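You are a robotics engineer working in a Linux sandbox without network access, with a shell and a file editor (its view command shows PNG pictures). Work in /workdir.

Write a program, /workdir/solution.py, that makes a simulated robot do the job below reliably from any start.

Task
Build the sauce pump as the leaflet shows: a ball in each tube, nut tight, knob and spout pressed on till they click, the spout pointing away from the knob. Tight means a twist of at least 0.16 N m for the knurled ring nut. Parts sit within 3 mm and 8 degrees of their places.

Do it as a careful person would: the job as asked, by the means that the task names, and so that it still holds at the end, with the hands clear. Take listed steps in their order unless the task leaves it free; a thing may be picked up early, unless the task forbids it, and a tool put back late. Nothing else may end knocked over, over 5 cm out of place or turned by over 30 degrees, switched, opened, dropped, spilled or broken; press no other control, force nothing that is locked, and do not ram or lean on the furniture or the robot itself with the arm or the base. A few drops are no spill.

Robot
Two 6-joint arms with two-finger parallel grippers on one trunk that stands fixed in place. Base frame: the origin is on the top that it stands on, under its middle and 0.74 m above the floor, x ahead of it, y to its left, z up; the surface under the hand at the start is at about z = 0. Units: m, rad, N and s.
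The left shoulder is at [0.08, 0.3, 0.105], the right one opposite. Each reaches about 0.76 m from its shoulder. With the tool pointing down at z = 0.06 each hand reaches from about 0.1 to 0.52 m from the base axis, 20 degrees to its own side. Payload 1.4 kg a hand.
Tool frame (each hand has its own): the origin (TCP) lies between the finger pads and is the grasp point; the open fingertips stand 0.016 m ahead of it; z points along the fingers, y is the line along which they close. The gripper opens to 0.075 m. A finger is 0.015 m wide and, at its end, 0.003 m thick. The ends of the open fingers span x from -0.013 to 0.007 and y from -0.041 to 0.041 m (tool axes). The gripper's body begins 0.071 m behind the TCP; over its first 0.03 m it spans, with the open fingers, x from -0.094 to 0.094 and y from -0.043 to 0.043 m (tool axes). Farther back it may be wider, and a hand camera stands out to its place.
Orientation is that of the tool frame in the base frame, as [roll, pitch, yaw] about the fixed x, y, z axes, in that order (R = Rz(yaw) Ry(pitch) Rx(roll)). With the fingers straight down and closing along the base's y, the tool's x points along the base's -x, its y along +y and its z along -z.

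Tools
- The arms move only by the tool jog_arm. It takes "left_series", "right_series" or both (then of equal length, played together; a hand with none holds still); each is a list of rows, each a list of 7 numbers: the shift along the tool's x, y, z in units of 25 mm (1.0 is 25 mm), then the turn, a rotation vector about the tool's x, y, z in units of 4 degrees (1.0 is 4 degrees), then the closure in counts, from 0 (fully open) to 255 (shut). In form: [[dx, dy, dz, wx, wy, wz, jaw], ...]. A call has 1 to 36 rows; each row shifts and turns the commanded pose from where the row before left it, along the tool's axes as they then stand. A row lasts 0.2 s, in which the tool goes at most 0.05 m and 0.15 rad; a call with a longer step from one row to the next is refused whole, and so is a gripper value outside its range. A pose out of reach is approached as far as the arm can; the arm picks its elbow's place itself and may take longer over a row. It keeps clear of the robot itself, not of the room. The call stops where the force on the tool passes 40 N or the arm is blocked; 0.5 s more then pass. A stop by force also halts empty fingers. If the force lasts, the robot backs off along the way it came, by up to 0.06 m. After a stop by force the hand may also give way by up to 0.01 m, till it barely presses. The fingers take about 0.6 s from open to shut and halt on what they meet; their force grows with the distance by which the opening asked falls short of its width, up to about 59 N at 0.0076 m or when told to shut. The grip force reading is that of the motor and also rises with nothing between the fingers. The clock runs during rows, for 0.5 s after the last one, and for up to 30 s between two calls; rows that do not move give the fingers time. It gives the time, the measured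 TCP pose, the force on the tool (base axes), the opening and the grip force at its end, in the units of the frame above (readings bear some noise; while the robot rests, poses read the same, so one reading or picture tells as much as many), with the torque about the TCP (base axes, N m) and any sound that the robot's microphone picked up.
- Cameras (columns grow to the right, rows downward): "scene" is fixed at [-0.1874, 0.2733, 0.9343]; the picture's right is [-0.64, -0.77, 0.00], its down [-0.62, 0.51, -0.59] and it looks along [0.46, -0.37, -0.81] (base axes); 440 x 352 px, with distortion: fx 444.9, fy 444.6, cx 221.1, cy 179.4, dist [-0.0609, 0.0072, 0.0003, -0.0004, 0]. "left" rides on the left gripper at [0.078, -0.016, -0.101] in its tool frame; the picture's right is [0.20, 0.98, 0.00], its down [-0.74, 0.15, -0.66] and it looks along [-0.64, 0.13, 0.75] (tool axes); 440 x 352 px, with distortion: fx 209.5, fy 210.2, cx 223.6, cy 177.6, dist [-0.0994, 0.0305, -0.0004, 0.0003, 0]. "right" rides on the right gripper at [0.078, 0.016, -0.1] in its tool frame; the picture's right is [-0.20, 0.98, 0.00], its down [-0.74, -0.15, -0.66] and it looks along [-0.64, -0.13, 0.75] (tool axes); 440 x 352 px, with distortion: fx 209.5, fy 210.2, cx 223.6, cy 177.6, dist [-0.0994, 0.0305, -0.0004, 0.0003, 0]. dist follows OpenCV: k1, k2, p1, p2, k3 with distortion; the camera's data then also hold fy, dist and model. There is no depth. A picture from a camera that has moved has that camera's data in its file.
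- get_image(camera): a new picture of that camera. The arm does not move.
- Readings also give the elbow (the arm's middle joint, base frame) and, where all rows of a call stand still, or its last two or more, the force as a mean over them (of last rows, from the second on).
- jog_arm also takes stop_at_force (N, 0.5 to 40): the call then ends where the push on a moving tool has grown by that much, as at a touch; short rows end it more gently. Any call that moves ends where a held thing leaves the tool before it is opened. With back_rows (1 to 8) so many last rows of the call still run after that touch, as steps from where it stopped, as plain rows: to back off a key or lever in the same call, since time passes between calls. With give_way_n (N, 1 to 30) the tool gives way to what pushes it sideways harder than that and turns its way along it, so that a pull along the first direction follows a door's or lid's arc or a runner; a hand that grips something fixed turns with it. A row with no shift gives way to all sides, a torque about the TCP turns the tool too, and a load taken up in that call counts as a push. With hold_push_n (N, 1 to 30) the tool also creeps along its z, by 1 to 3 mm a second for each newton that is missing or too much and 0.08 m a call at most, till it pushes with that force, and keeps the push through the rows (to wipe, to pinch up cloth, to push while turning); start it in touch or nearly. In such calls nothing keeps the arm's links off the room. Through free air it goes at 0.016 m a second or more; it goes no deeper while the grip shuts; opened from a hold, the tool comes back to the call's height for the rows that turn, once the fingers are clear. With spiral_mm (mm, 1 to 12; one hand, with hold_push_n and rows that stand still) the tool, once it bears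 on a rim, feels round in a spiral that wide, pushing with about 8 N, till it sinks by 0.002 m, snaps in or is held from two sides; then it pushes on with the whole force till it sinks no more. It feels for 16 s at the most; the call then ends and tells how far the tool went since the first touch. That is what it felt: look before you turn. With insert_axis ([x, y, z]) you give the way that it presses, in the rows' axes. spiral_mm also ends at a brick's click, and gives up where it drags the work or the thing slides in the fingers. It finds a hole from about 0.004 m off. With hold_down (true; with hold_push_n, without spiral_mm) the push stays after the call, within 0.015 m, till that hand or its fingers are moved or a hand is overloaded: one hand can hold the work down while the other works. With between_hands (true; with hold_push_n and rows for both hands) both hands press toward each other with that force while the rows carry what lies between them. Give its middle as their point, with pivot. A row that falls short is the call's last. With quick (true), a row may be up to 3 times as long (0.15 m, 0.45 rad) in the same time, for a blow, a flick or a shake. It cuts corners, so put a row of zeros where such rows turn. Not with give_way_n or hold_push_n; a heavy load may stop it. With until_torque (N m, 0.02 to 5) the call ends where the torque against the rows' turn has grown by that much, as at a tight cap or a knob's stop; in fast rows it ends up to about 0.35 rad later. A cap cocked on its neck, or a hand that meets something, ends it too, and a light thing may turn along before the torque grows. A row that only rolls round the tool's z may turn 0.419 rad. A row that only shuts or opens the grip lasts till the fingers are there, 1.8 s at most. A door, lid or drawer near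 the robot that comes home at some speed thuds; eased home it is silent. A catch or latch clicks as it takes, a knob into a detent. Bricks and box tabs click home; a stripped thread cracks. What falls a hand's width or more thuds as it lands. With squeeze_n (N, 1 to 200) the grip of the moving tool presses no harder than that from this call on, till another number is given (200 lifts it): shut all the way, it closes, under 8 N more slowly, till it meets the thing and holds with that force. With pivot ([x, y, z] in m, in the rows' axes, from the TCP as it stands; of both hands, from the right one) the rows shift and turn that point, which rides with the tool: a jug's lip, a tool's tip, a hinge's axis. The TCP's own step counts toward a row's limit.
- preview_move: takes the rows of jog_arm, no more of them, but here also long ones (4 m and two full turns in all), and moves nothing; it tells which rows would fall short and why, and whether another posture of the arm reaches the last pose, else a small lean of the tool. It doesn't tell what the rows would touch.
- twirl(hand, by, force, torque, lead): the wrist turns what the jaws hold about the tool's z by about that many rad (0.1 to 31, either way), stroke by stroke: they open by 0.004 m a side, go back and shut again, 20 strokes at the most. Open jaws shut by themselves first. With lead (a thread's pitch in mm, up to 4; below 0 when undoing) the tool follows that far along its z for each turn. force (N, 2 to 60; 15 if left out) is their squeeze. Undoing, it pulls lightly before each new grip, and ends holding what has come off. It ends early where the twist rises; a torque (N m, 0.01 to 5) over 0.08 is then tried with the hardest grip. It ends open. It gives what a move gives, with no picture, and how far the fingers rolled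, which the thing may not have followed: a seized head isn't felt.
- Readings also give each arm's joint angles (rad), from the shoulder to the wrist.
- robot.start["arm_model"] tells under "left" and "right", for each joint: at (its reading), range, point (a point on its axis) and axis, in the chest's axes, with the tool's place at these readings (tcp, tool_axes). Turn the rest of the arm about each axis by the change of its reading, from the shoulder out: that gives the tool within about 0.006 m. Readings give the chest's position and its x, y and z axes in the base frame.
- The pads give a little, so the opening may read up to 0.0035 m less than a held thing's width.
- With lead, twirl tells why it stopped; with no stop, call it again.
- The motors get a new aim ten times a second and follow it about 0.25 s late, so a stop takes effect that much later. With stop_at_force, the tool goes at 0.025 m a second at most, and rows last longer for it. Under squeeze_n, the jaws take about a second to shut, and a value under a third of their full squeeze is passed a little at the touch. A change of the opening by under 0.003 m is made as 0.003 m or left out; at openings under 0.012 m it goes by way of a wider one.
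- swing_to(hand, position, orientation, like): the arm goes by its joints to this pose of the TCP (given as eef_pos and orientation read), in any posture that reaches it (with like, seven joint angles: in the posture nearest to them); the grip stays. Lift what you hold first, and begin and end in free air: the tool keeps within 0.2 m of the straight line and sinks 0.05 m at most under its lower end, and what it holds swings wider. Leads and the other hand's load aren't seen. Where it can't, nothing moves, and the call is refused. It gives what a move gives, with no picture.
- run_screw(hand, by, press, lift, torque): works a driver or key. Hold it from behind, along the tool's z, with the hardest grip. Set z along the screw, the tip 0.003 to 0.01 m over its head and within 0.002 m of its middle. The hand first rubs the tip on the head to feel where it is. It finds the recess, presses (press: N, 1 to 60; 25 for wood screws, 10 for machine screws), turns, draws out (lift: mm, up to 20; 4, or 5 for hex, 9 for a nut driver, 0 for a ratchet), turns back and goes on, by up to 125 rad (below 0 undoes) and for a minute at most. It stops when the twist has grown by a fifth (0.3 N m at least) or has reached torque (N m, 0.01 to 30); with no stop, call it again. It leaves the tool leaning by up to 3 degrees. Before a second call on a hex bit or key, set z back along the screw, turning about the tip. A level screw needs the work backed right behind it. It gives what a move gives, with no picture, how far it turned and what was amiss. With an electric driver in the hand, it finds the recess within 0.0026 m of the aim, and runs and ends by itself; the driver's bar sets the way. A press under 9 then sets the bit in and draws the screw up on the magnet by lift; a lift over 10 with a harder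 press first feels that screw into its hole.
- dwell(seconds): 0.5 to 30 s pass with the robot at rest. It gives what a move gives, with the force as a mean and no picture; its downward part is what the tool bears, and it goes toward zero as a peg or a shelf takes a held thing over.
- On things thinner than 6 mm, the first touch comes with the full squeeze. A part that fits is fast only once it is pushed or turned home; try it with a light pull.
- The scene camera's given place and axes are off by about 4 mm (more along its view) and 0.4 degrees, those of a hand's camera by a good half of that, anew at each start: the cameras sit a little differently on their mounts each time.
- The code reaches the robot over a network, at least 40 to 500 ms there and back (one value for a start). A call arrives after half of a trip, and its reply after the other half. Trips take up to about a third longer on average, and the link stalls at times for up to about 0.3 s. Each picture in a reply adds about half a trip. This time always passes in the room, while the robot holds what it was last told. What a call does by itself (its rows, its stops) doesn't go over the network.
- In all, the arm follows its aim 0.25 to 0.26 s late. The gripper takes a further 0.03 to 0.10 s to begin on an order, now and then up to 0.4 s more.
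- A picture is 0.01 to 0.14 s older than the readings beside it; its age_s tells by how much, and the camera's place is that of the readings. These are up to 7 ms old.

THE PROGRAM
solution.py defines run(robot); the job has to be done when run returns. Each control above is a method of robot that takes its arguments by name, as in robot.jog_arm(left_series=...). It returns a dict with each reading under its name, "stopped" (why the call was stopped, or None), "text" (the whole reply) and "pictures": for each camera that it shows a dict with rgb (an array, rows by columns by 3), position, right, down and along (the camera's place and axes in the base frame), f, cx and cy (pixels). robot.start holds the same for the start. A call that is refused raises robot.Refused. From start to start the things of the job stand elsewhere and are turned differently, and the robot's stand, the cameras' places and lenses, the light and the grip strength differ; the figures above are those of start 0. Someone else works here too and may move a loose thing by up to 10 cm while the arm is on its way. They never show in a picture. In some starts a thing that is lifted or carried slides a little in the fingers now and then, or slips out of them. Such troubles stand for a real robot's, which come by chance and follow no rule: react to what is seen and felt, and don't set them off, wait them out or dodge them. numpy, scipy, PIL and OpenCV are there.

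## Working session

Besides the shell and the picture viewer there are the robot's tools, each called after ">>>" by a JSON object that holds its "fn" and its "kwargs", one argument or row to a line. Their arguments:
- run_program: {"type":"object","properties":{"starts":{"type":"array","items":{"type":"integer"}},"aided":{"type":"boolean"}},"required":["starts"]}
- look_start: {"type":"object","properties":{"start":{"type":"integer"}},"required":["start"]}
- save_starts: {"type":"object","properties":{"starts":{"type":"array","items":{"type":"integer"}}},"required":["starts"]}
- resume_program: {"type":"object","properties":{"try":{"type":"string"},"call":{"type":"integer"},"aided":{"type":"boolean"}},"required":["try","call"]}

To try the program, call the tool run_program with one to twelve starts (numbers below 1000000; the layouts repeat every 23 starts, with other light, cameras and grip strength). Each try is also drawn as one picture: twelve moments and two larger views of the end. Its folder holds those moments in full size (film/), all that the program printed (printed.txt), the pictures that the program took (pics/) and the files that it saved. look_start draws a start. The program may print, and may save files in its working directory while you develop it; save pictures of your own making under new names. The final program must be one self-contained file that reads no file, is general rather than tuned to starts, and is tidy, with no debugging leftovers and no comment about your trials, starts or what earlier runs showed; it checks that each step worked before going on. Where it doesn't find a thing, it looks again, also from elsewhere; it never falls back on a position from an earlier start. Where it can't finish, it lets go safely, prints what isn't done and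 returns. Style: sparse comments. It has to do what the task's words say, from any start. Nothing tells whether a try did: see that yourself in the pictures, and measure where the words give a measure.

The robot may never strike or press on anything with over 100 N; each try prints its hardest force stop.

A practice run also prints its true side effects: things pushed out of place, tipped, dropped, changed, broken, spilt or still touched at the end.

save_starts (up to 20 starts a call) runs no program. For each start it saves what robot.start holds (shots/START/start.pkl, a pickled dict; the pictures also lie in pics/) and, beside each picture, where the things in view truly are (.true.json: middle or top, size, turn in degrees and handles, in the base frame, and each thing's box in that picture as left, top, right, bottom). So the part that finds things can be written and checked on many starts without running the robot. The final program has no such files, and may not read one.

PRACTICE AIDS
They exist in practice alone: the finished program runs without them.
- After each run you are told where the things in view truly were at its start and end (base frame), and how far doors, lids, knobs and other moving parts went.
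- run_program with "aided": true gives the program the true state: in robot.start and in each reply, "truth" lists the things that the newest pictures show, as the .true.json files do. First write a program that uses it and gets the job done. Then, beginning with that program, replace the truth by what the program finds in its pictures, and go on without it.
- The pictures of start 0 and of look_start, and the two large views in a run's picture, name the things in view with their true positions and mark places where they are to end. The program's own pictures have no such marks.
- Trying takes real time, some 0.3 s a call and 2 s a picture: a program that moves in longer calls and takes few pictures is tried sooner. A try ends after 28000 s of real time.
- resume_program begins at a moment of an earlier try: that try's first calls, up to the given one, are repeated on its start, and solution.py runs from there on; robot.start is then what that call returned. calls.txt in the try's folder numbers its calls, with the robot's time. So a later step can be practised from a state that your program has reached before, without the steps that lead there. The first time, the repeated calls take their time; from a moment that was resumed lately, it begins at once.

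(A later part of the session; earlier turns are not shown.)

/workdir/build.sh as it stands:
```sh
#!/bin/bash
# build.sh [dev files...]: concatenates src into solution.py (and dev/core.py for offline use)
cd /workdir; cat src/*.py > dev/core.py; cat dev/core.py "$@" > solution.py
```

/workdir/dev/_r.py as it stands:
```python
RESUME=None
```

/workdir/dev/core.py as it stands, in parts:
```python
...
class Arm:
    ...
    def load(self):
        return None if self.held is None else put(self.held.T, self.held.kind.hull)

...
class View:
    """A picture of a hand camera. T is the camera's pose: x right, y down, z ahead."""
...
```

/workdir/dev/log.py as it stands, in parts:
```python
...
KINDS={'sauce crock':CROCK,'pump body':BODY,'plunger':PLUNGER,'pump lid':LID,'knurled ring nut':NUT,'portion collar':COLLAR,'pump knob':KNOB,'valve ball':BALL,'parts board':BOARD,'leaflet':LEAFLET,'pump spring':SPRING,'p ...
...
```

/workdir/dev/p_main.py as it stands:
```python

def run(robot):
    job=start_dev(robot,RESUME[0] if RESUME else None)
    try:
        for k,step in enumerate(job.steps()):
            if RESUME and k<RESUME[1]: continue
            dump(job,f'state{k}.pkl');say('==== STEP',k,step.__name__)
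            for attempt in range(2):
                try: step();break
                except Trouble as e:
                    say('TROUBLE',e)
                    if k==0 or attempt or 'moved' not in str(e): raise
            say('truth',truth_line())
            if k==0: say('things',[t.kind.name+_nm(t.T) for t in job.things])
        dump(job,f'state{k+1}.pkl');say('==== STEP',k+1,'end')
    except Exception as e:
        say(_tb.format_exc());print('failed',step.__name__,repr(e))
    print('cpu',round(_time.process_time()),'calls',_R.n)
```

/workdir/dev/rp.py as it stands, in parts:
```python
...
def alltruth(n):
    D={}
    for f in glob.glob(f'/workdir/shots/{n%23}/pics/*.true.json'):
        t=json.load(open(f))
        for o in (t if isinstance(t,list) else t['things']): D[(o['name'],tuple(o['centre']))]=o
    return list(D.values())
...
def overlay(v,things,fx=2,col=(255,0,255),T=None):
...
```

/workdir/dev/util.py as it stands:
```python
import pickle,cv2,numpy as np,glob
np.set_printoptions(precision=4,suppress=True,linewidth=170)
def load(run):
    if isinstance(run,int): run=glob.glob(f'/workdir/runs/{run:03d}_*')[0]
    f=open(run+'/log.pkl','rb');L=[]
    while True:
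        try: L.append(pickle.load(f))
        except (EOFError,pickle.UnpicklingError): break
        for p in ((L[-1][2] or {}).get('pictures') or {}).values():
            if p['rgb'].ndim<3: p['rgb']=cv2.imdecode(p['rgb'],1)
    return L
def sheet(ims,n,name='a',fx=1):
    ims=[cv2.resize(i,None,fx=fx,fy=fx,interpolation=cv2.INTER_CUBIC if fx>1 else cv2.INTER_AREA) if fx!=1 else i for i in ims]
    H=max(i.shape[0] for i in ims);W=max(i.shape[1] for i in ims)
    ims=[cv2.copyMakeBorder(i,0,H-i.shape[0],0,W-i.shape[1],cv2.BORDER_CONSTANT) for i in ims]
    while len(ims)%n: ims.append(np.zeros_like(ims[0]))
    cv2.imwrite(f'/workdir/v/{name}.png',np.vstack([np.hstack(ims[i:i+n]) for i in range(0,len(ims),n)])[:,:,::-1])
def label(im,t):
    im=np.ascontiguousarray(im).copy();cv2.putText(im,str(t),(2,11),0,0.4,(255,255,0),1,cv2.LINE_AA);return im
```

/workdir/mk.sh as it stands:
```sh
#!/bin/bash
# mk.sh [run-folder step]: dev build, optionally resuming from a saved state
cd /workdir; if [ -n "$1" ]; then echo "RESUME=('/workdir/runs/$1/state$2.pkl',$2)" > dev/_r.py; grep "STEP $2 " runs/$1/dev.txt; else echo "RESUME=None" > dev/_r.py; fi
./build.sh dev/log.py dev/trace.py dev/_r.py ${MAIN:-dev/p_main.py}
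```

View /workdir/start0/pics/000_scene.png

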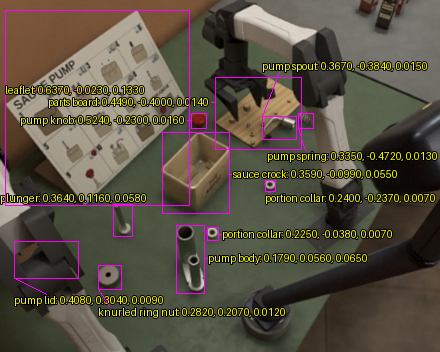

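```bash
cd /workdir && ./mk.sh && export OMP_NUM_THREADS=1 OPENBLAS_NUM_THREADS=1 && cd dev && timeout 500 python fake.py 1; cat /tmp/dev.txt | cut -c1-200 | head -40
```

```text
failed survey Trouble('the leaflet is not to be found')
cpu 6 calls 41
time 90.40000000000053
   0    0.0   0.4  ==== STEP 0 survey
   7    9.8   0.7  best_guess leaflet . = (0.068 0.196 T[286.7 117.    0. ]l0y107 0)
   7    9.8   1.0  best_guess leaflet . = (0.084 0.201 T[149.4  21.1   0. ]l0y74 0)
   7    9.8   1.2  best_guess leaflet . = (0.103 0.043 T[-100.5 -579.3    0. ]l0y60 0)
  17   28.2   1.3  look right = None  
  19   36.0   1.3  look right = None  
  21   41.4   1.3  look right = None  
  23   47.0   1.3  look right = None  
  25   51.6   1.4  look right = None  
  27   55.2   1.4  look right = None  
  29   58.2   1.4  look right = None  
  31   61.8   1.5  look right = None  
  34   71.6   1.5  look left = None  
  37   82.8   1.5  look left = None  
  39   85.2   1.6  look left = None  
  41   90.0   1.6  look left = None  
  41   90.0   2.0  best_guess board . = (0.585 0.609 T[ 559.  -564.6    0. ]l0y-35 0)
  41   90.0   2.3  best_guess board . = (0.634 0.571 T[ 257.9 -270.8    0. ]l0y-34 0)
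  41   90.0   2.5  best_guess board . = (0.546 0.281 T[ 631.9 -706.3    0. ]l0y-38 0)
  41   90.0   2.7  best_guess board . = (0.647 0.457 T[435.4 305.1   0. ]l0y74 0)
  41   90.0   3.1  best_guess board . = (0.422 0.495 T[ 662.6 -372.7    0. ]l0y-11 0)
  41   90.0   3.3  best_guess board . = (0.603 0.487 T[ 666.1 -305.7    0. ]l0y26 0)
  41   90.0   3.5  best_guess board . = (0.619 0.378 T[564.8 147.2   0. ]l0y34 0)
  41   90.0   3.9  best_guess leaflet . = (0.194 0.520 T[ 326.9 -241.5    0. ]l0y-59 0)
  41   90.0   4.2  best_guess leaflet . = (0.257 0.391 T[ 616.3 -322.9    0. ]l0y-20 0)
  41   90.0   4.5  best_guess leaflet . = (0.310 0.536 T[460.3 -12.6   0. ]l0y-27 0)
  41   90.0   4.8  best_guess leaflet . = (0.329 0.093 T[ 133.6 -597.2    0. ]l0y-88 0)
  41   90.0   5.1  best_guess leaflet . = (0.118 0.416 T[326.8 474.6   0. ]l0y130 0)
  41   90.0   5.3  best_guess leaflet . = (0.223 0.557 T[110.4 172.    0. ]l0y-132 0)
  41   90.0   5.6  best_guess leaflet . = (0.211 0.246 T[214.6  47.1   0. ]l0y-111 0)
  41   90.0   5.7  TROUBLE the leaflet is not to be found
  41   90.0   5.7  Traceback (most recent call last):
  File "/workdir/solution.py", line 1827, in run
    try: step();break
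         ~~~~^^
  File "/workdir/solution.py", line 1371, in survey
    raise Trouble(f"the {kind.name} is not to be found")
<run_path>.Trouble: the leaflet is not to be found
```

>>> {"fn": "run_program", "kwargs": {
  "starts": [0,1,3,5],
  "aided": true
}}

```text
start 0: the program ran to its end; ended at 141 s after 67 calls; force stops 0; side effects: pump body is still touched; picture: runs/014_start0/film.png
truly, at the start (base frame, m): sauce crock middle [0.359, -0.099, 0.055], turned -75.0 degrees; pump body middle [0.179, 0.056, 0.065], turned 158.0 degrees; valve ball middle [0.424, -0.326, 0.017], turned -98.0 degrees; valve ball middle [0.368, -0.292, 0.017], turned -168.0 degrees; pump spring middle [0.335, -0.472, 0.013], turned -74.0 degrees; plunger middle [0.364, 0.116, 0.058], turned -99.0 degrees; pump lid middle [0.408, 0.304, 0.009], turned 178.0 degrees; portion collar middle [0.225, -0.038, 0.007], turned -4.0 degrees; portion collar middle [0.24, -0.237, 0.007], turned 46.0 degrees; knurled ring nut middle [0.282, 0.207, 0.012], turned 13.0 degrees; pump knob middle [0.524, -0.23, 0.016], turned -75.0 degrees; pump spout middle [0.367, -0.384, 0.015], turned 114.0 degrees; parts board middle [0.449, -0.4, 0.014], turned -80.0 degrees; leaflet middle [0.637, -0.023, 0.133], turned -75.0 degrees
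truly, at the end (base frame, m): sauce crock middle [0.359, -0.099, 0.055], turned -75.0 degrees; pump body middle [0.178, 0.051, 0.09], turned 158.0 degrees; plunger middle [0.364, 0.116, 0.058], turned -99.0 degrees; pump lid middle [0.408, 0.304, 0.009], turned 178.0 degrees; portion collar middle [0.225, -0.038, 0.007], turned -4.0 degrees; portion collar middle [0.24, -0.237, 0.007], turned 46.0 degrees; knurled ring nut middle [0.282, 0.207, 0.012], turned 13.0 degrees; pump knob middle [0.524, -0.23, 0.016], turned -75.0 degrees; leaflet middle [0.637, -0.023, 0.133], turned -75.0 degrees
failed body Trouble('the right arm finds no free way')
cpu 40 calls 67

start 1: the program ran to its end; ended at 163 s after 69 calls; force stops 0; side effects: pump body is still touched; picture: runs/014_start1/film.png
truly, at the start (base frame, m): sauce crock middle [0.19, -0.102, 0.055], turned 50.0 degrees; pump body middle [0.305, 0.081, 0.065], turned -131.0 degrees; valve ball middle [0.349, -0.37, 0.017], turned 20.0 degrees; pump spring middle [0.224, -0.308, 0.025], turned 148.0 degrees; plunger middle [0.311, -0.005, 0.058], turned -42.0 degrees; pump lid middle [0.276, 0.254, 0.009], turned -22.0 degrees; portion collar middle [0.557, -0.436, 0.007], turned 0.0 degrees; portion collar middle [0.478, -0.4, 0.007], turned -137.0 degrees; knurled ring nut middle [0.101, -0.012, 0.012], turned 134.0 degrees; pump knob middle [0.524, -0.301, 0.016], turned -75.0 degrees; pump spout middle [0.524, -0.566, 0.013], turned -133.0 degrees; parts board middle [0.364, -0.368, 0.014], turned -77.0 degrees
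truly, at the end (base frame, m): sauce crock middle [0.19, -0.102, 0.055], turned 50.0 degrees; pump body middle [0.301, 0.085, 0.09], turned -131.0 degrees; valve ball middle [0.349, -0.37, 0.017], turned 20.0 degrees; pump spring middle [0.224, -0.308, 0.025], turned 148.0 degrees; plunger middle [0.311, -0.005, 0.058], turned -42.0 degrees; pump lid middle [0.276, 0.254, 0.009], turned -22.0 degrees; portion collar middle [0.557, -0.436, 0.007], turned 0.0 degrees; portion collar middle [0.478, -0.4, 0.007], turned -137.0 degrees; knurled ring nut middle [0.101, -0.012, 0.012], turned 134.0 degrees; pump knob middle [0.524, -0.301, 0.016], turned -75.0 degrees; pump spout middle [0.524, -0.566, 0.013], turned -133.0 degrees; parts board middle [0.364, -0.368, 0.014], turned -77.0 degrees; leaflet middle [0.637, -0.093, 0.133], turned -75.0 degrees
failed body Trouble('the left arm finds no free way')
cpu 41 calls 69

start 3: the program ran to its end; ended at 284 s after 89 calls; force stops 0; side effects: none; picture: runs/014_start3/film.png
truly, at the start (base frame, m): sauce crock middle [0.32, -0.086, 0.055], turned -69.0 degrees; pump body middle [0.187, 0.0, 0.065], turned -154.0 degrees; valve ball middle [0.382, -0.311, 0.017], turned -142.0 degrees; pump spring middle [0.51, -0.461, 0.025], turned -92.0 degrees; plunger middle [0.365, 0.1, 0.058], turned -94.0 degrees; pump lid middle [0.387, 0.268, 0.009], turned -149.0 degrees; portion collar middle [0.467, -0.436, 0.017], turned -119.0 degrees; portion collar middle [0.463, -0.201, 0.007], turned -155.0 degrees; knurled ring nut middle [0.238, 0.136, 0.012], turned 45.0 degrees; pump knob middle [0.527, -0.237, 0.016], turned -50.0 degrees; pump spout middle [0.296, -0.361, 0.025], turned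 159.0 degrees; parts board middle [0.393, -0.361, 0.014], turned -78.0 degrees; leaflet middle [0.637, -0.023, 0.133], turned -75.0 degrees
truly, at the end (base frame, m): sauce crock middle [0.32, -0.086, 0.055], turned -69.0 degrees; pump body middle [0.187, 0.0, 0.065], turned -154.0 degrees; valve ball middle [0.288, -0.223, 0.007], turned 175.0 degrees; pump spring middle [0.51, -0.461, 0.025], turned -92.0 degrees; plunger middle [0.365, 0.1, 0.058], turned -94.0 degrees; pump lid middle [0.387, 0.268, 0.009], turned -149.0 degrees; portion collar middle [0.467, -0.436, 0.017], turned -119.0 degrees; portion collar middle [0.463, -0.201, 0.007], turned -155.0 degrees; knurled ring nut middle [0.238, 0.136, 0.012], turned 45.0 degrees; pump knob middle [0.527, -0.237, 0.016], turned -50.0 degrees; pump spout middle [0.296, -0.361, 0.025], turned 159.0 degrees; parts board middle [0.393, -0.361, 0.014], turned -78.0 degrees
failed survey Trouble('the plunger is not to be found')
cpu 57 calls 89

start 5: the program ran to its end; ended at 200 s after 69 calls; force stops 0; side effects: none; picture: runs/014_start5/film.png
truly, at the start (base frame, m): sauce crock middle [0.354, -0.182, 0.055], turned -60.0 degrees; pump body middle [0.248, -0.062, 0.065], turned 158.0 degrees; valve ball middle [0.591, -0.389, 0.007], turned 95.0 degrees; valve ball middle [0.325, -0.5, 0.007], turned 72.0 degrees; pump spring middle [0.187, -0.192, 0.025], turned -61.0 degrees; plunger middle [0.321, 0.018, 0.058], turned -72.0 degrees; pump lid middle [0.413, 0.22, 0.009], turned -171.0 degrees; portion collar middle [0.584, -0.51, 0.007], turned 66.0 degrees; portion collar middle [0.292, -0.325, 0.007], turned 13.0 degrees; knurled ring nut middle [0.247, 0.181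, 0.012], turned -52.0 degrees; pump knob middle [0.528, -0.307, 0.016], turned -62.0 degrees; pump spout middle [0.402, -0.625, 0.013], turned -87.0 degrees; parts board middle [0.435, -0.455, 0.014], turned -85.0 degrees
truly, at the end (base frame, m): sauce crock middle [0.354, -0.182, 0.055], turned -60.0 degrees; pump body middle [0.248, -0.062, 0.065], turned 158.0 degrees; valve ball middle [0.591, -0.389, 0.007], turned 95.0 degrees; valve ball middle [0.325, -0.5, 0.007], turned 72.0 degrees; pump spring middle [0.187, -0.192, 0.025], turned -61.0 degrees; pump lid middle [0.413, 0.22, 0.009], turned -171.0 degrees; portion collar middle [0.584, -0.51, 0.007], turned 66.0 degrees; portion collar middle [0.292, -0.325, 0.007], turned 13.0 degrees; knurled ring nut middle [0.247, 0.181, 0.012], turned -52.0 degrees; pump knob middle [0.528, -0.307, 0.016], turned -62.0 degrees; pump spout middle [0.402, -0.625, 0.013], turned -87.0 degrees; parts board middle [0.435, -0.455, 0.014], turned -85.0 degrees
failed survey Trouble('the plunger is not to be found')
cpu 30 calls 69
```

```bash
cd /workdir && cut -c1-260 runs/014_start0/dev.txt
```

```text
   0    0.0   0.4  ==== STEP 0 survey
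   7    8.7   0.8  best_guess leaflet . = (0.525 0.645 T[555.7  -4.5   0. ]l0y-85 0)
   7    8.7   1.1  best_guess leaflet . = (0.507 0.614 T[601.   84.6   0. ]l0y-87 0)
   7    8.7   1.5  best_guess leaflet . = (0.425 0.408 T[538.2 199.4   0. ]l0y-6 0)
  17   27.2   1.7  look right = None  
  19   34.6   1.7  look right = None  
  21   38.6   1.8  look right = None  
  23   43.5   1.9  look right = None  
  25   47.3   2.0  look right = None  leaf+97/24.3mm
  27   51.6   2.0  look right = None  
  29   57.3   2.1  look right = None  
  31   61.3   2.2  look right = None  leaf+97/7.4mm
  34   67.8   2.2  look left = None  
  36   69.8   2.3  look left = None  leaf+92/13.3mm
  38   72.2   2.3  look left = None  leaf+78/4.6mm
  40   74.0   2.4  look left = None  leaf+73/1.8mm
  40   74.0   2.9  best_guess board . = (0.459 0.358 T[385.7 -31.8   0. ]l0y90 0)
  40   74.0   3.1  best_guess board . = (0.274 0.785 T[ 454.3 -414.6    0. ]l0y-82 0)
  40   74.0   3.4  best_guess board . = (0.878 0.741 T[ 454. -415.    0.]l0y98 0)
  40   74.0   3.7  best_guess board . = (0.590 0.582 T[ 477.4 -404.6    0. ]l0y-78 0)
  40   74.0   3.9  best_guess board . = (0.494 0.176 T[431.5  -1.2   0. ]l0y48 0)
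  40   74.0   4.1  best_guess board . = (0.634 0.669 T[ 444.2 -396.5    0. ]l0y99 0)
  40   74.0   4.3  best_guess board . = (0.922 0.782 T[ 449.7 -415.7    0. ]l0y-82 0)
  40   74.0   4.9  > locate crock None
  40   74.0   6.3   best_guess crock . crock None = (3.864 0.712 T[360.5 -98.5  -2.8]l0y105 0)
  40   74.0   6.7  > locate knob None
  40   74.0   7.5   best_guess knob . knob None = (2.608 0.519 T[ 525.5 -232.3    1.2]l0y155 0.000)
  40   74.0   7.5  > locate lid None
  40   74.0   8.9   best_guess lid . lid None = (4.125 0.642 T[413.1 302.9   0.2]l0y178 0)
  40   74.0   8.9  > locate body None
  40   74.0  10.5   best_guess body . body None = (2.432 0.613 T[181.7  55.5   2.2]l0y158 0.000)
  40   74.0  11.0  > locate plunger None
  40   74.0  12.2   best_guess plunger . plunger None = (2.032 0.660 T[367.5 114.4   0.4]l0y131 0.000)
  40   74.0  12.2  > locate nut None
  40   74.0  13.3   best_guess nut . nut None = (4.174 0.633 T[285.6 206.5  -1.1]l0y3 0)
  40   74.0  13.3  > locate collar None
  40   74.0  14.1   best_guess collar . collar None = (1.776 0.737 T[228.3 -38.3   1. ]l0y-156 0.000)
  40   74.0  14.1  > locate collar None
  40   74.0  14.8   best_guess collar . collar None = (1.589 0.749 T[ 240.6 -236.2    1.8]l3y102 0.150)
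  40   74.0  14.8  > locate spout None
  40   74.0  16.4   best_guess spout . spout None = (1.660 0.437 T[ 345.3 -429.    15.2]l87y113 0.150)
  40   74.0  16.4  > locate spring None
  40   74.0  17.6   best_guess spring . spring None = (0.906 0.357 T[ 311.4 -478.8   15.8]l95y105 0.100)
  43   93.3  17.7   look right = None  leaf+89 boar+65 knob+57 spou+45
  43   93.3  18.7   best_guess spring . spring None = (1.084 0.334 T[ 310.7 -479.4   13.7]l89y105 0.100)
  45   96.1  18.8   look right = None  leaf+94 boar+62 knob+54 spou+46
  45   96.1  19.9   best_guess spring . spring None = (1.394 0.324 T[ 358.9 -466.2   14.7]l91y-74 0.100)
  45   96.1  19.9  > locate ball None
  45   96.1  20.9   best_guess ball . ball None = (1.695 0.511 T[ 425.1 -327.2   10.2]l0y126 0)
  45   96.1  20.9  > locate ball None
  45   96.1  21.9   best_guess ball . ball None = (0.388 0.732 T[ 474.5 -371.8    7.5]l0y-60 0)
  47  101.6  22.1   look right = None  leaf+91 boar+64 croc-25 knob+63 spou+48 ball+42
  47  101.6  23.1   best_guess ball . ball None = (0.453 0.696 T[ 474.5 -371.6    7.5]l0y118 0)
  49  104.7  23.3   look right = None  leaf+90 boar+60 croc+56 knob+63 lid+58 plun+38 spou+38 ball+45
  49  104.7  24.4   best_guess ball . ball None = (1.007 0.398 T[ 368.7 -292.8   11.1]l0y159 0)
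  51  109.0  24.6   look right = None  boar+81
  51  109.0  25.7   best_guess ball . ball None = (0.544 0.690 T[ 474.7 -370.3    7.2]l0y128 0)
  53  112.8  25.9   look right = None  leaf+90 boar+67 croc+53 knob+68 spou+45 ball+37
  53  112.8  27.2   best_guess ball . ball None = (0.653 0.713 T[ 474.4 -370.4    7.6]l0y130 0)
  55  116.2  27.3   look right = None  leaf+82 boar+79 knob+66 ball+33
  55  116.2  28.6   best_guess ball . ball None = (0.810 0.545 T[ 473.8 -372.     8.5]l0y128 0)
  57  122.0  28.8   look right = None  boar+69 coll+67 spou+48 spri+42
  57  122.0  30.1   best_guess ball . ball None = (1.273 0.364 T[ 368.8 -292.3   10.3]l0y-174 0)
  57  122.0  30.1  truth crock [0.359, -0.099] [0.0, 0.11] y-75 t0
  57  122.0  30.1  things ['leafletT[638.9 -25.9   0.2]l0y-75', 'boardT[ 449.  -402.1   -0.1]l0y-81', 'crockT[358.2 -97.   -0.3]l0y108', 'knobT[ 525.5 -231.7    0.3]l0y155', 'lidT[412.8 302.8  -0.1]l0y178', 'bodyT[181.7  55.4   0.2]l0y158', 'plungerT[367.9 114
  57  122.0  30.1  ==== STEP 1 body
  57  122.0  30.6  plan body seat = (right T[-30.9   1.7 117. ]l150y90 . 0.056 seat 0) T[-30.9   1.7 117. ]l150y90
  57  122.0  30.6  > pick right body T[-30.9   1.7 117. ]l150y90 . 0.056
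  59  129.4  30.7   look right body = True  leaf+96 croc-26 lid+39 plun+60 body+45/0.4mm
  61  134.9  30.8   reach T[205.8  31.9 136.2]l150y-112 0.002 = None miss [-0.  -0.7 -0.6] bias [ 1.  0. -7.  3. -1. -1.]
  62  134.9  30.8   look right body = True  leaf+96 lid+43 plun+61 body+47/0.4mm
  63  137.7  30.8   reach T[209.9  42.2 117.2]l150y-112 0.001 = None miss [-0.2 -0.7 -0.4] bias [ 1.  0. -7.  3. -1. -1.]
  64  137.7  30.8   look right body = True  leaf+96 plun+61 body+52/0.3mm
  65  139.3  30.8   set_jaw 0 200 = None w 34.6
  67  140.9  31.0   look right body = True  leaf+96 lid+35 plun+56 body+50/0.6mm held T[ 56.4  30.8 101.9]l150y90
  67  140.9  31.0  plan body seat = (right T[-30.7   1.6 116.5]l150y90 . 0.000 seat 0) T[-30.7   1.6 116.5]l150y90
  67  140.9  31.0  > lower right seat 0
  67  140.9  39.8  !! lower the right arm finds no free way
  67  140.9  39.8  TROUBLE the right arm finds no free way
  67  140.9  39.8  Traceback (most recent call last):
  File "solution.py", line 1827, in run
    try: step();break
         ~~~~^^
  File "solution.py", line 1686, in body
    arm, index = self.fit_in(body, Seat(crock, T, 0.025, CROCK_TOP - CROCK_FLOOR, 0.5 * (1 - outward)))
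                 ~~~~~~~~~~~^^^^^^^^^^^^^^^^^^^^^^^^^^^^^^^^^^^^^^^^^^^^^^^^^^^^^^^^^^^^^^^^^^^^^^^^^^^
  File "solution.py", line 1675, in fit_in
    arm, index = self.bring(thing, seat)
                 ~~~~~~~~~~^^^^^^^^^^^^^
  File "solution.py", line 1650, in bring
    self.lower(arm, to, index)
    ~~~~~~~~~~^^^^^^^^^^^^^^^^
  File "solution.py", line 1778, in g
    try: r=f(s,*a,**k)
           ~^^^^^^^^^^
  File "solution.py", line 1603, in lower
    self.travel(arm, arm.solve(self.aligned(arm, seat, index, seat.clear + 0.012)))
    ~~~~~~~~~~~^^^^^^^^^^^^^^^^^^^^^^^^^^^^^^^^^^^^^^^^^^^^^^^^^^^^^^^^^^^^^^^^^^^^
  File "solution.py", line 1020, in travel
    corners, path = self.route(arm, goal), []
                    ~~~~~~~~~~^^^^^^^^^^^
  File "solution.py", line 1015, in route
    raise Trouble(f"the {arm.name} arm finds no free way")
<run_path>.Trouble: the right arm finds no free way
```

```bash
cd /workdir && cut -c1-200 runs/014_start5/dev.txt | head -60
```

```text
   0    0.0   0.4  ==== STEP 0 survey
   7   10.6   0.9  best_guess leaflet . = (0.844 0.721 T[ 690.  -129.2    0. ]l0y-72 0)
   7   10.6   1.1  best_guess leaflet . = (0.886 0.706 T[ 675.2 -108.     0. ]l0y-66 0)
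   7   10.6   1.3  best_guess leaflet . = (0.852 0.709 T[ 701.3 -121.9    0. ]l0y-74 0)
  17   32.5   1.5  look right = None  
  20   42.7   1.6  look right = None  
  22   47.1   1.7  look right = None  leaf+97/26.1mm
  24   51.4   1.8  look right = None  
  26   58.0   1.9  look right = None  
  28   61.4   1.9  look right = None  
  30   67.6   2.0  look right = None  
  32   72.4   2.1  look right = None  leaf+96/29.2mm
  35   83.4   2.2  look left = None  leaf+52/8.1mm
  37   89.2   2.2  look left = None  
  39   93.4   2.3  look left = None  leaf+98/18.8mm
  41   97.0   2.3  look left = None  
  41   97.0   2.8  best_guess board . = (0.632 0.694 T[ 464.  -465.6    0. ]l0y-86 0)
  41   97.0   3.1  best_guess board . = (0.379 0.484 T[ 496.5 -125.3    0. ]l0y-68 0)
  41   97.0   3.4  best_guess board . = (0.316 0.476 T[ 547.8 -117.3    0. ]l0y97 0)
  41   97.0   3.6  best_guess board . = (0.850 0.614 T[ 467.  -455.5    0. ]l0y-88 0)
  41   97.0   3.9  best_guess board . = (0.466 0.663 T[ 437.  -472.7    0. ]l0y-90 0)
  41   97.0   4.2  best_guess board . = (0.903 0.655 T[ 436.6 -490.2    0. ]l0y-86 0)
  41   97.0   4.4  best_guess board . = (0.771 0.568 T[ 467.2 -473.     0. ]l0y-83 0)
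  41   97.0   5.0  > locate crock None
  41   97.0   6.5   best_guess crock . crock None = (2.965 0.583 T[ 361.9 -207.7    0.1]l0y-61 0)
  41   97.0   6.9  > locate knob None
  41   97.0   7.9   best_guess knob . knob None = (2.311 0.616 T[ 531.2 -337.2    0.7]l0y51 0.000)
  41   97.0   7.9  > locate lid None
  41   97.0   9.4   best_guess lid . lid None = (2.424 0.340 T[412.6 210.3   4.1]l0y6 0)
  41   97.0   9.4  > locate body None
  41   97.0  10.9   best_guess body . body None = (1.338 0.372 T[260.4 -86.   -0.3]l0y157 0.000)
  41   97.0  11.4  > locate plunger None
  41   97.0  12.6   best_guess plunger . plunger None = (0.486 0.200 T[501.8  60.3  15.4]l94y112 0.100)
  44  114.1  12.7   look right = None  boar+73
  44  114.1  13.9   best_guess plunger . plunger None = (0.396 0.160 T[514.2  56.4  10.4]l96y122 0.100)
  46  121.8  14.1   look right = None  leaf+89 croc+68 knob+64
  46  121.8  15.3   best_guess plunger . plunger None = (0.378 0.188 T[513.5  58.1  10.1]l92y118 0.100)
  48  127.1  15.5   look right = None  leaf+92 boar+73 knob+56
  48  127.1  16.7   best_guess plunger . plunger None = (0.435 0.157 T[544.9  66.8  13.7]l97y118 0.100)
  50  133.2  16.9   look right = None  boar+52
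  50  133.2  18.3   best_guess plunger . plunger None = (0.397 0.148 T[513.4  57.1  11.1]l94y122 0.100)
  52  143.2  18.5   look right = None  leaf+92 croc+67 knob+61 body+47
  52  143.2  20.0   best_guess plunger . plunger None = (0.433 0.159 T[546.6  67.   13.4]l98y117 0.100)
  54  148.0  20.2   look right = None  leaf+93 croc+56 body+64
  54  148.0  21.5   best_guess plunger . plunger None = (0.424 0.163 T[536.5  60.4  12.6]l97y118 0.100)
  56  153.7  21.7   look right = None  boar+68
  56  153.7  23.1   best_guess plunger . plunger None = (0.257 0.287 T[ 430.8 -229.2   15. ]l88y-152 0.100)
  59  161.7  23.2   look left = None  lid+61
  59  161.7  24.7   best_guess plunger . plunger None = (0.358 0.181 T[515.7  57.6   9.6]l91y119 0.100)
  61  168.5  24.9   look left = None  leaf+68 croc-29 lid+31 body-4
  61  168.5  26.5   best_guess plunger . plunger None = (0.273 0.290 T[ 432.9 -231.4   14.3]l88y-151 0.100)
  63  174.2  26.7   look left = None  leaf+57 croc-11 body-10
  63  174.2  28.2   best_guess plunger . plunger None = (0.352 0.187 T[513.2  58.   10.2]l91y119 0.100)
  66  185.8  28.5   look left = None  boar-8 croc-9 knob-11 body-13
  66  185.8  30.1   best_guess plunger . plunger None = (0.282 0.173 T[499.8  61.1  17. ]l94y111 0.100)
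  69  199.2  30.3   look right = None  boar+68
  69  199.2  30.3  !! locate the plunger is not to be found
  69  199.2  30.3  TROUBLE the plunger is not to be found
  69  199.2  30.3  Traceback (most recent call last):
  File "solution.py", line 1827, in run
```

```bash
cd /workdir/dev && cat > sh.py <<'E'
"""sh.py run n1 n2 ... : overlay of believed things on the pictures at those calls (last fit); -z crop zoom"""
from rp import *
import sys
def shots(run):
    f=open(f'/workdir/runs/{run}/shots.pkl','rb');S=[]
    while True:
        try:S.append(pickle.load(f))
        except Exception:break
    return S
BY={k.name:k for k in KINDS.values()}
class A0: pass
def mkview(pic,T):
    v=View.__new__(View);v.rgb=pic['rgb'];v.f=np.array([pic['f'],pic.get('fy',pic['f'])]);v.c=np.array([pic['cx'],pic['cy']]);v.k=np.asarray(pic['dist'],float);v.T=T;v.others=[];v.free=np.ones(v.rgb.shape[:2],bool);return v
if __name__=='__main__':
    a=sys.argv[1:];opt={x[1]:x[2:] for x in a if x[0]=='-'};a=[x for x in a if x[0]!='-']
    run=a[0];L=load('/workdir/runs/'+run);S=shots(run);ims=[]
    fx=float(opt.get('x',1.5));box=[int(x) for x in opt['c'].split(',')] if 'c' in opt else None
    for n in map(int,a[1:]):
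        pic=list(L[n][2]['pictures'].values())[0]
        s=[s for s in S if s[0]==n]
        if s and 'r' not in opt:
            s=s[0 if 'f' in opt else -1];v=mkview(pic,s[1]);im=overlay(v,[(BY[k].shape,T) for k,T in s[2]],fx)
        else: im=cv2.resize(pic['rgb'],None,fx=fx,fy=fx,interpolation=cv2.INTER_CUBIC)
        if box: im=im[int(box[1]*fx):int(box[3]*fx),int(box[0]*fx):int(box[2]*fx)]
        ims.append(label(im,n))
    sheet(ims,int(opt.get('n',2)))
E
python sh.py 014_start5 -f 3 5 7 22 32 35 39 41 -x1.3
```

```text
(no output)
```

View /workdir/v/a.png

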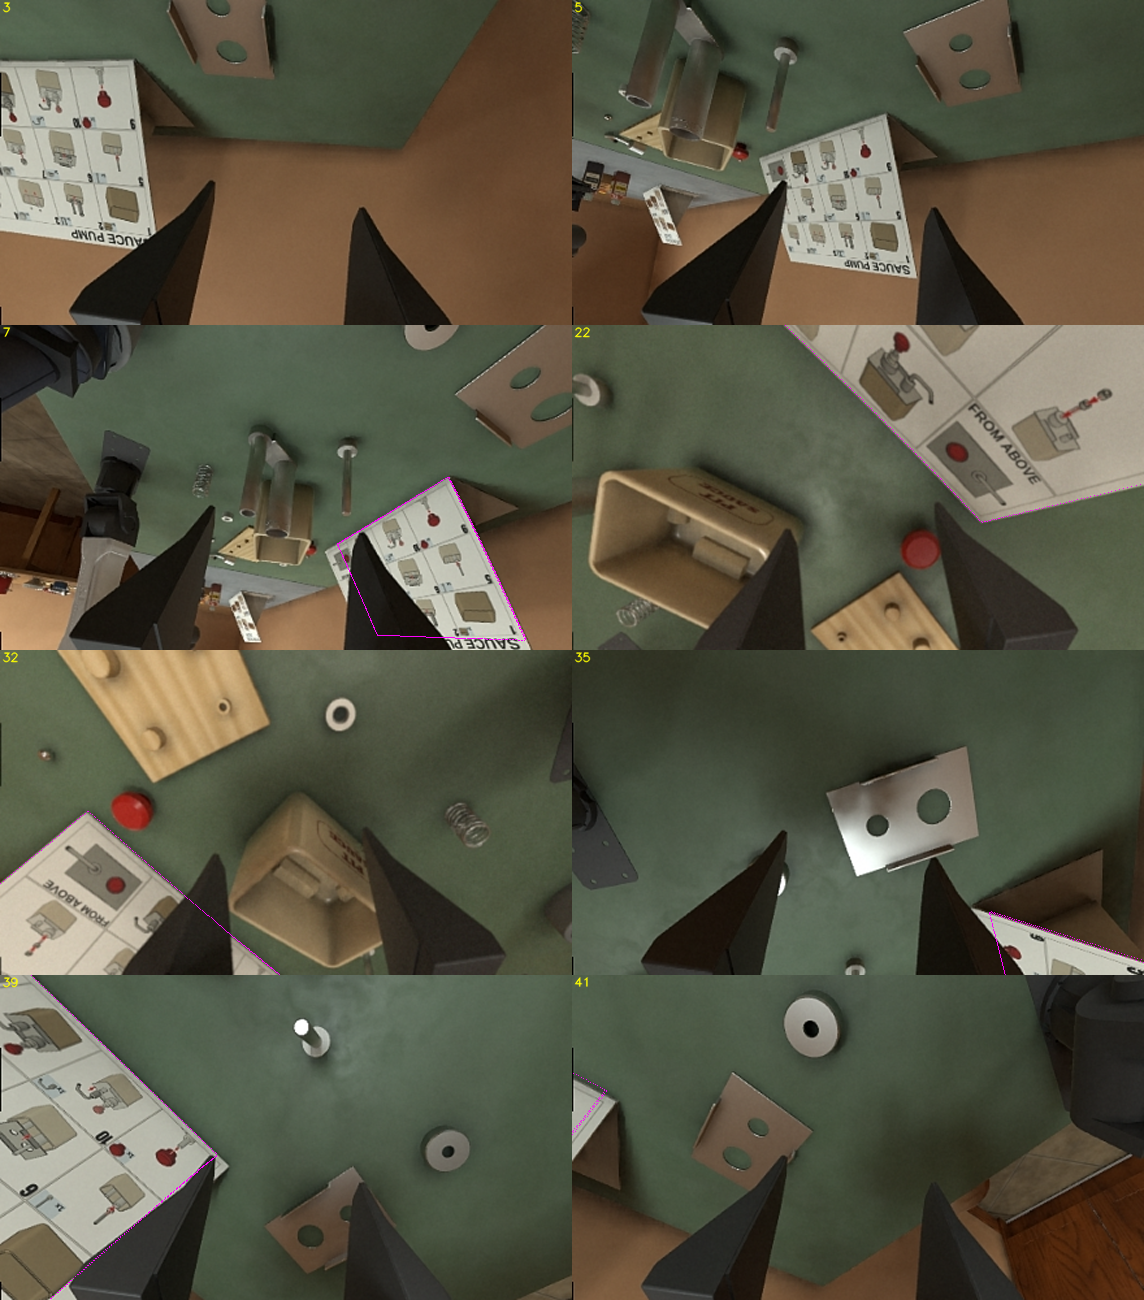

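```bash
cd /workdir/dev && python -c "
from rp import *
from collections import Counter
for k in KINDS:
    c=Counter()
    for n in range(40):
        for f in glob.glob(f'/workdir/shots/{n}/pics/*.true.json'):
            t=json.load(open(f))
            for o in (t if isinstance(t,list) else t['things']):
                if o['name']==k and o['tilt']<3: c[tuple(o['size'])]+=1
    print(k,c.most_common(5))
"; grep -o "leaflet[^;]*" ../runs/014_start5/*.txt | head -3;  python -c "
from rp import *
print([o for o in alltruth(5) if o['name']=='leaflet'])"
```

```text
sauce crock [((0.15, 0.1, 0.11), 120)]
pump body [((0.102, 0.04, 0.13), 120)]
plunger [((0.028, 0.028, 0.115), 117)]
pump lid [((0.152, 0.102, 0.018), 120)]
knurled ring nut [((0.045, 0.045, 0.024), 120)]
portion collar [((0.023, 0.023, 0.013), 210)]
pump knob [((0.042, 0.042, 0.032), 120)]
valve ball [((0.013, 0.013, 0.013), 156)]
parts board [((0.25, 0.14, 0.027), 120)]
leaflet [((0.42, 0.193, 0.265), 108)]
pump spring [((0.027, 0.025, 0.05), 105)]
pump spout []
../runs/014_start5/dev.txt:leaflet . = (0.844 0.721 T[ 690.  -129.2    0. ]l0y-72 0)
../runs/014_start5/dev.txt:leaflet . = (0.886 0.706 T[ 675.2 -108.     0. ]l0y-66 0)
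../runs/014_start5/dev.txt:leaflet . = (0.852 0.709 T[ 701.3 -121.9    0. ]l0y-74 0)
[]
```

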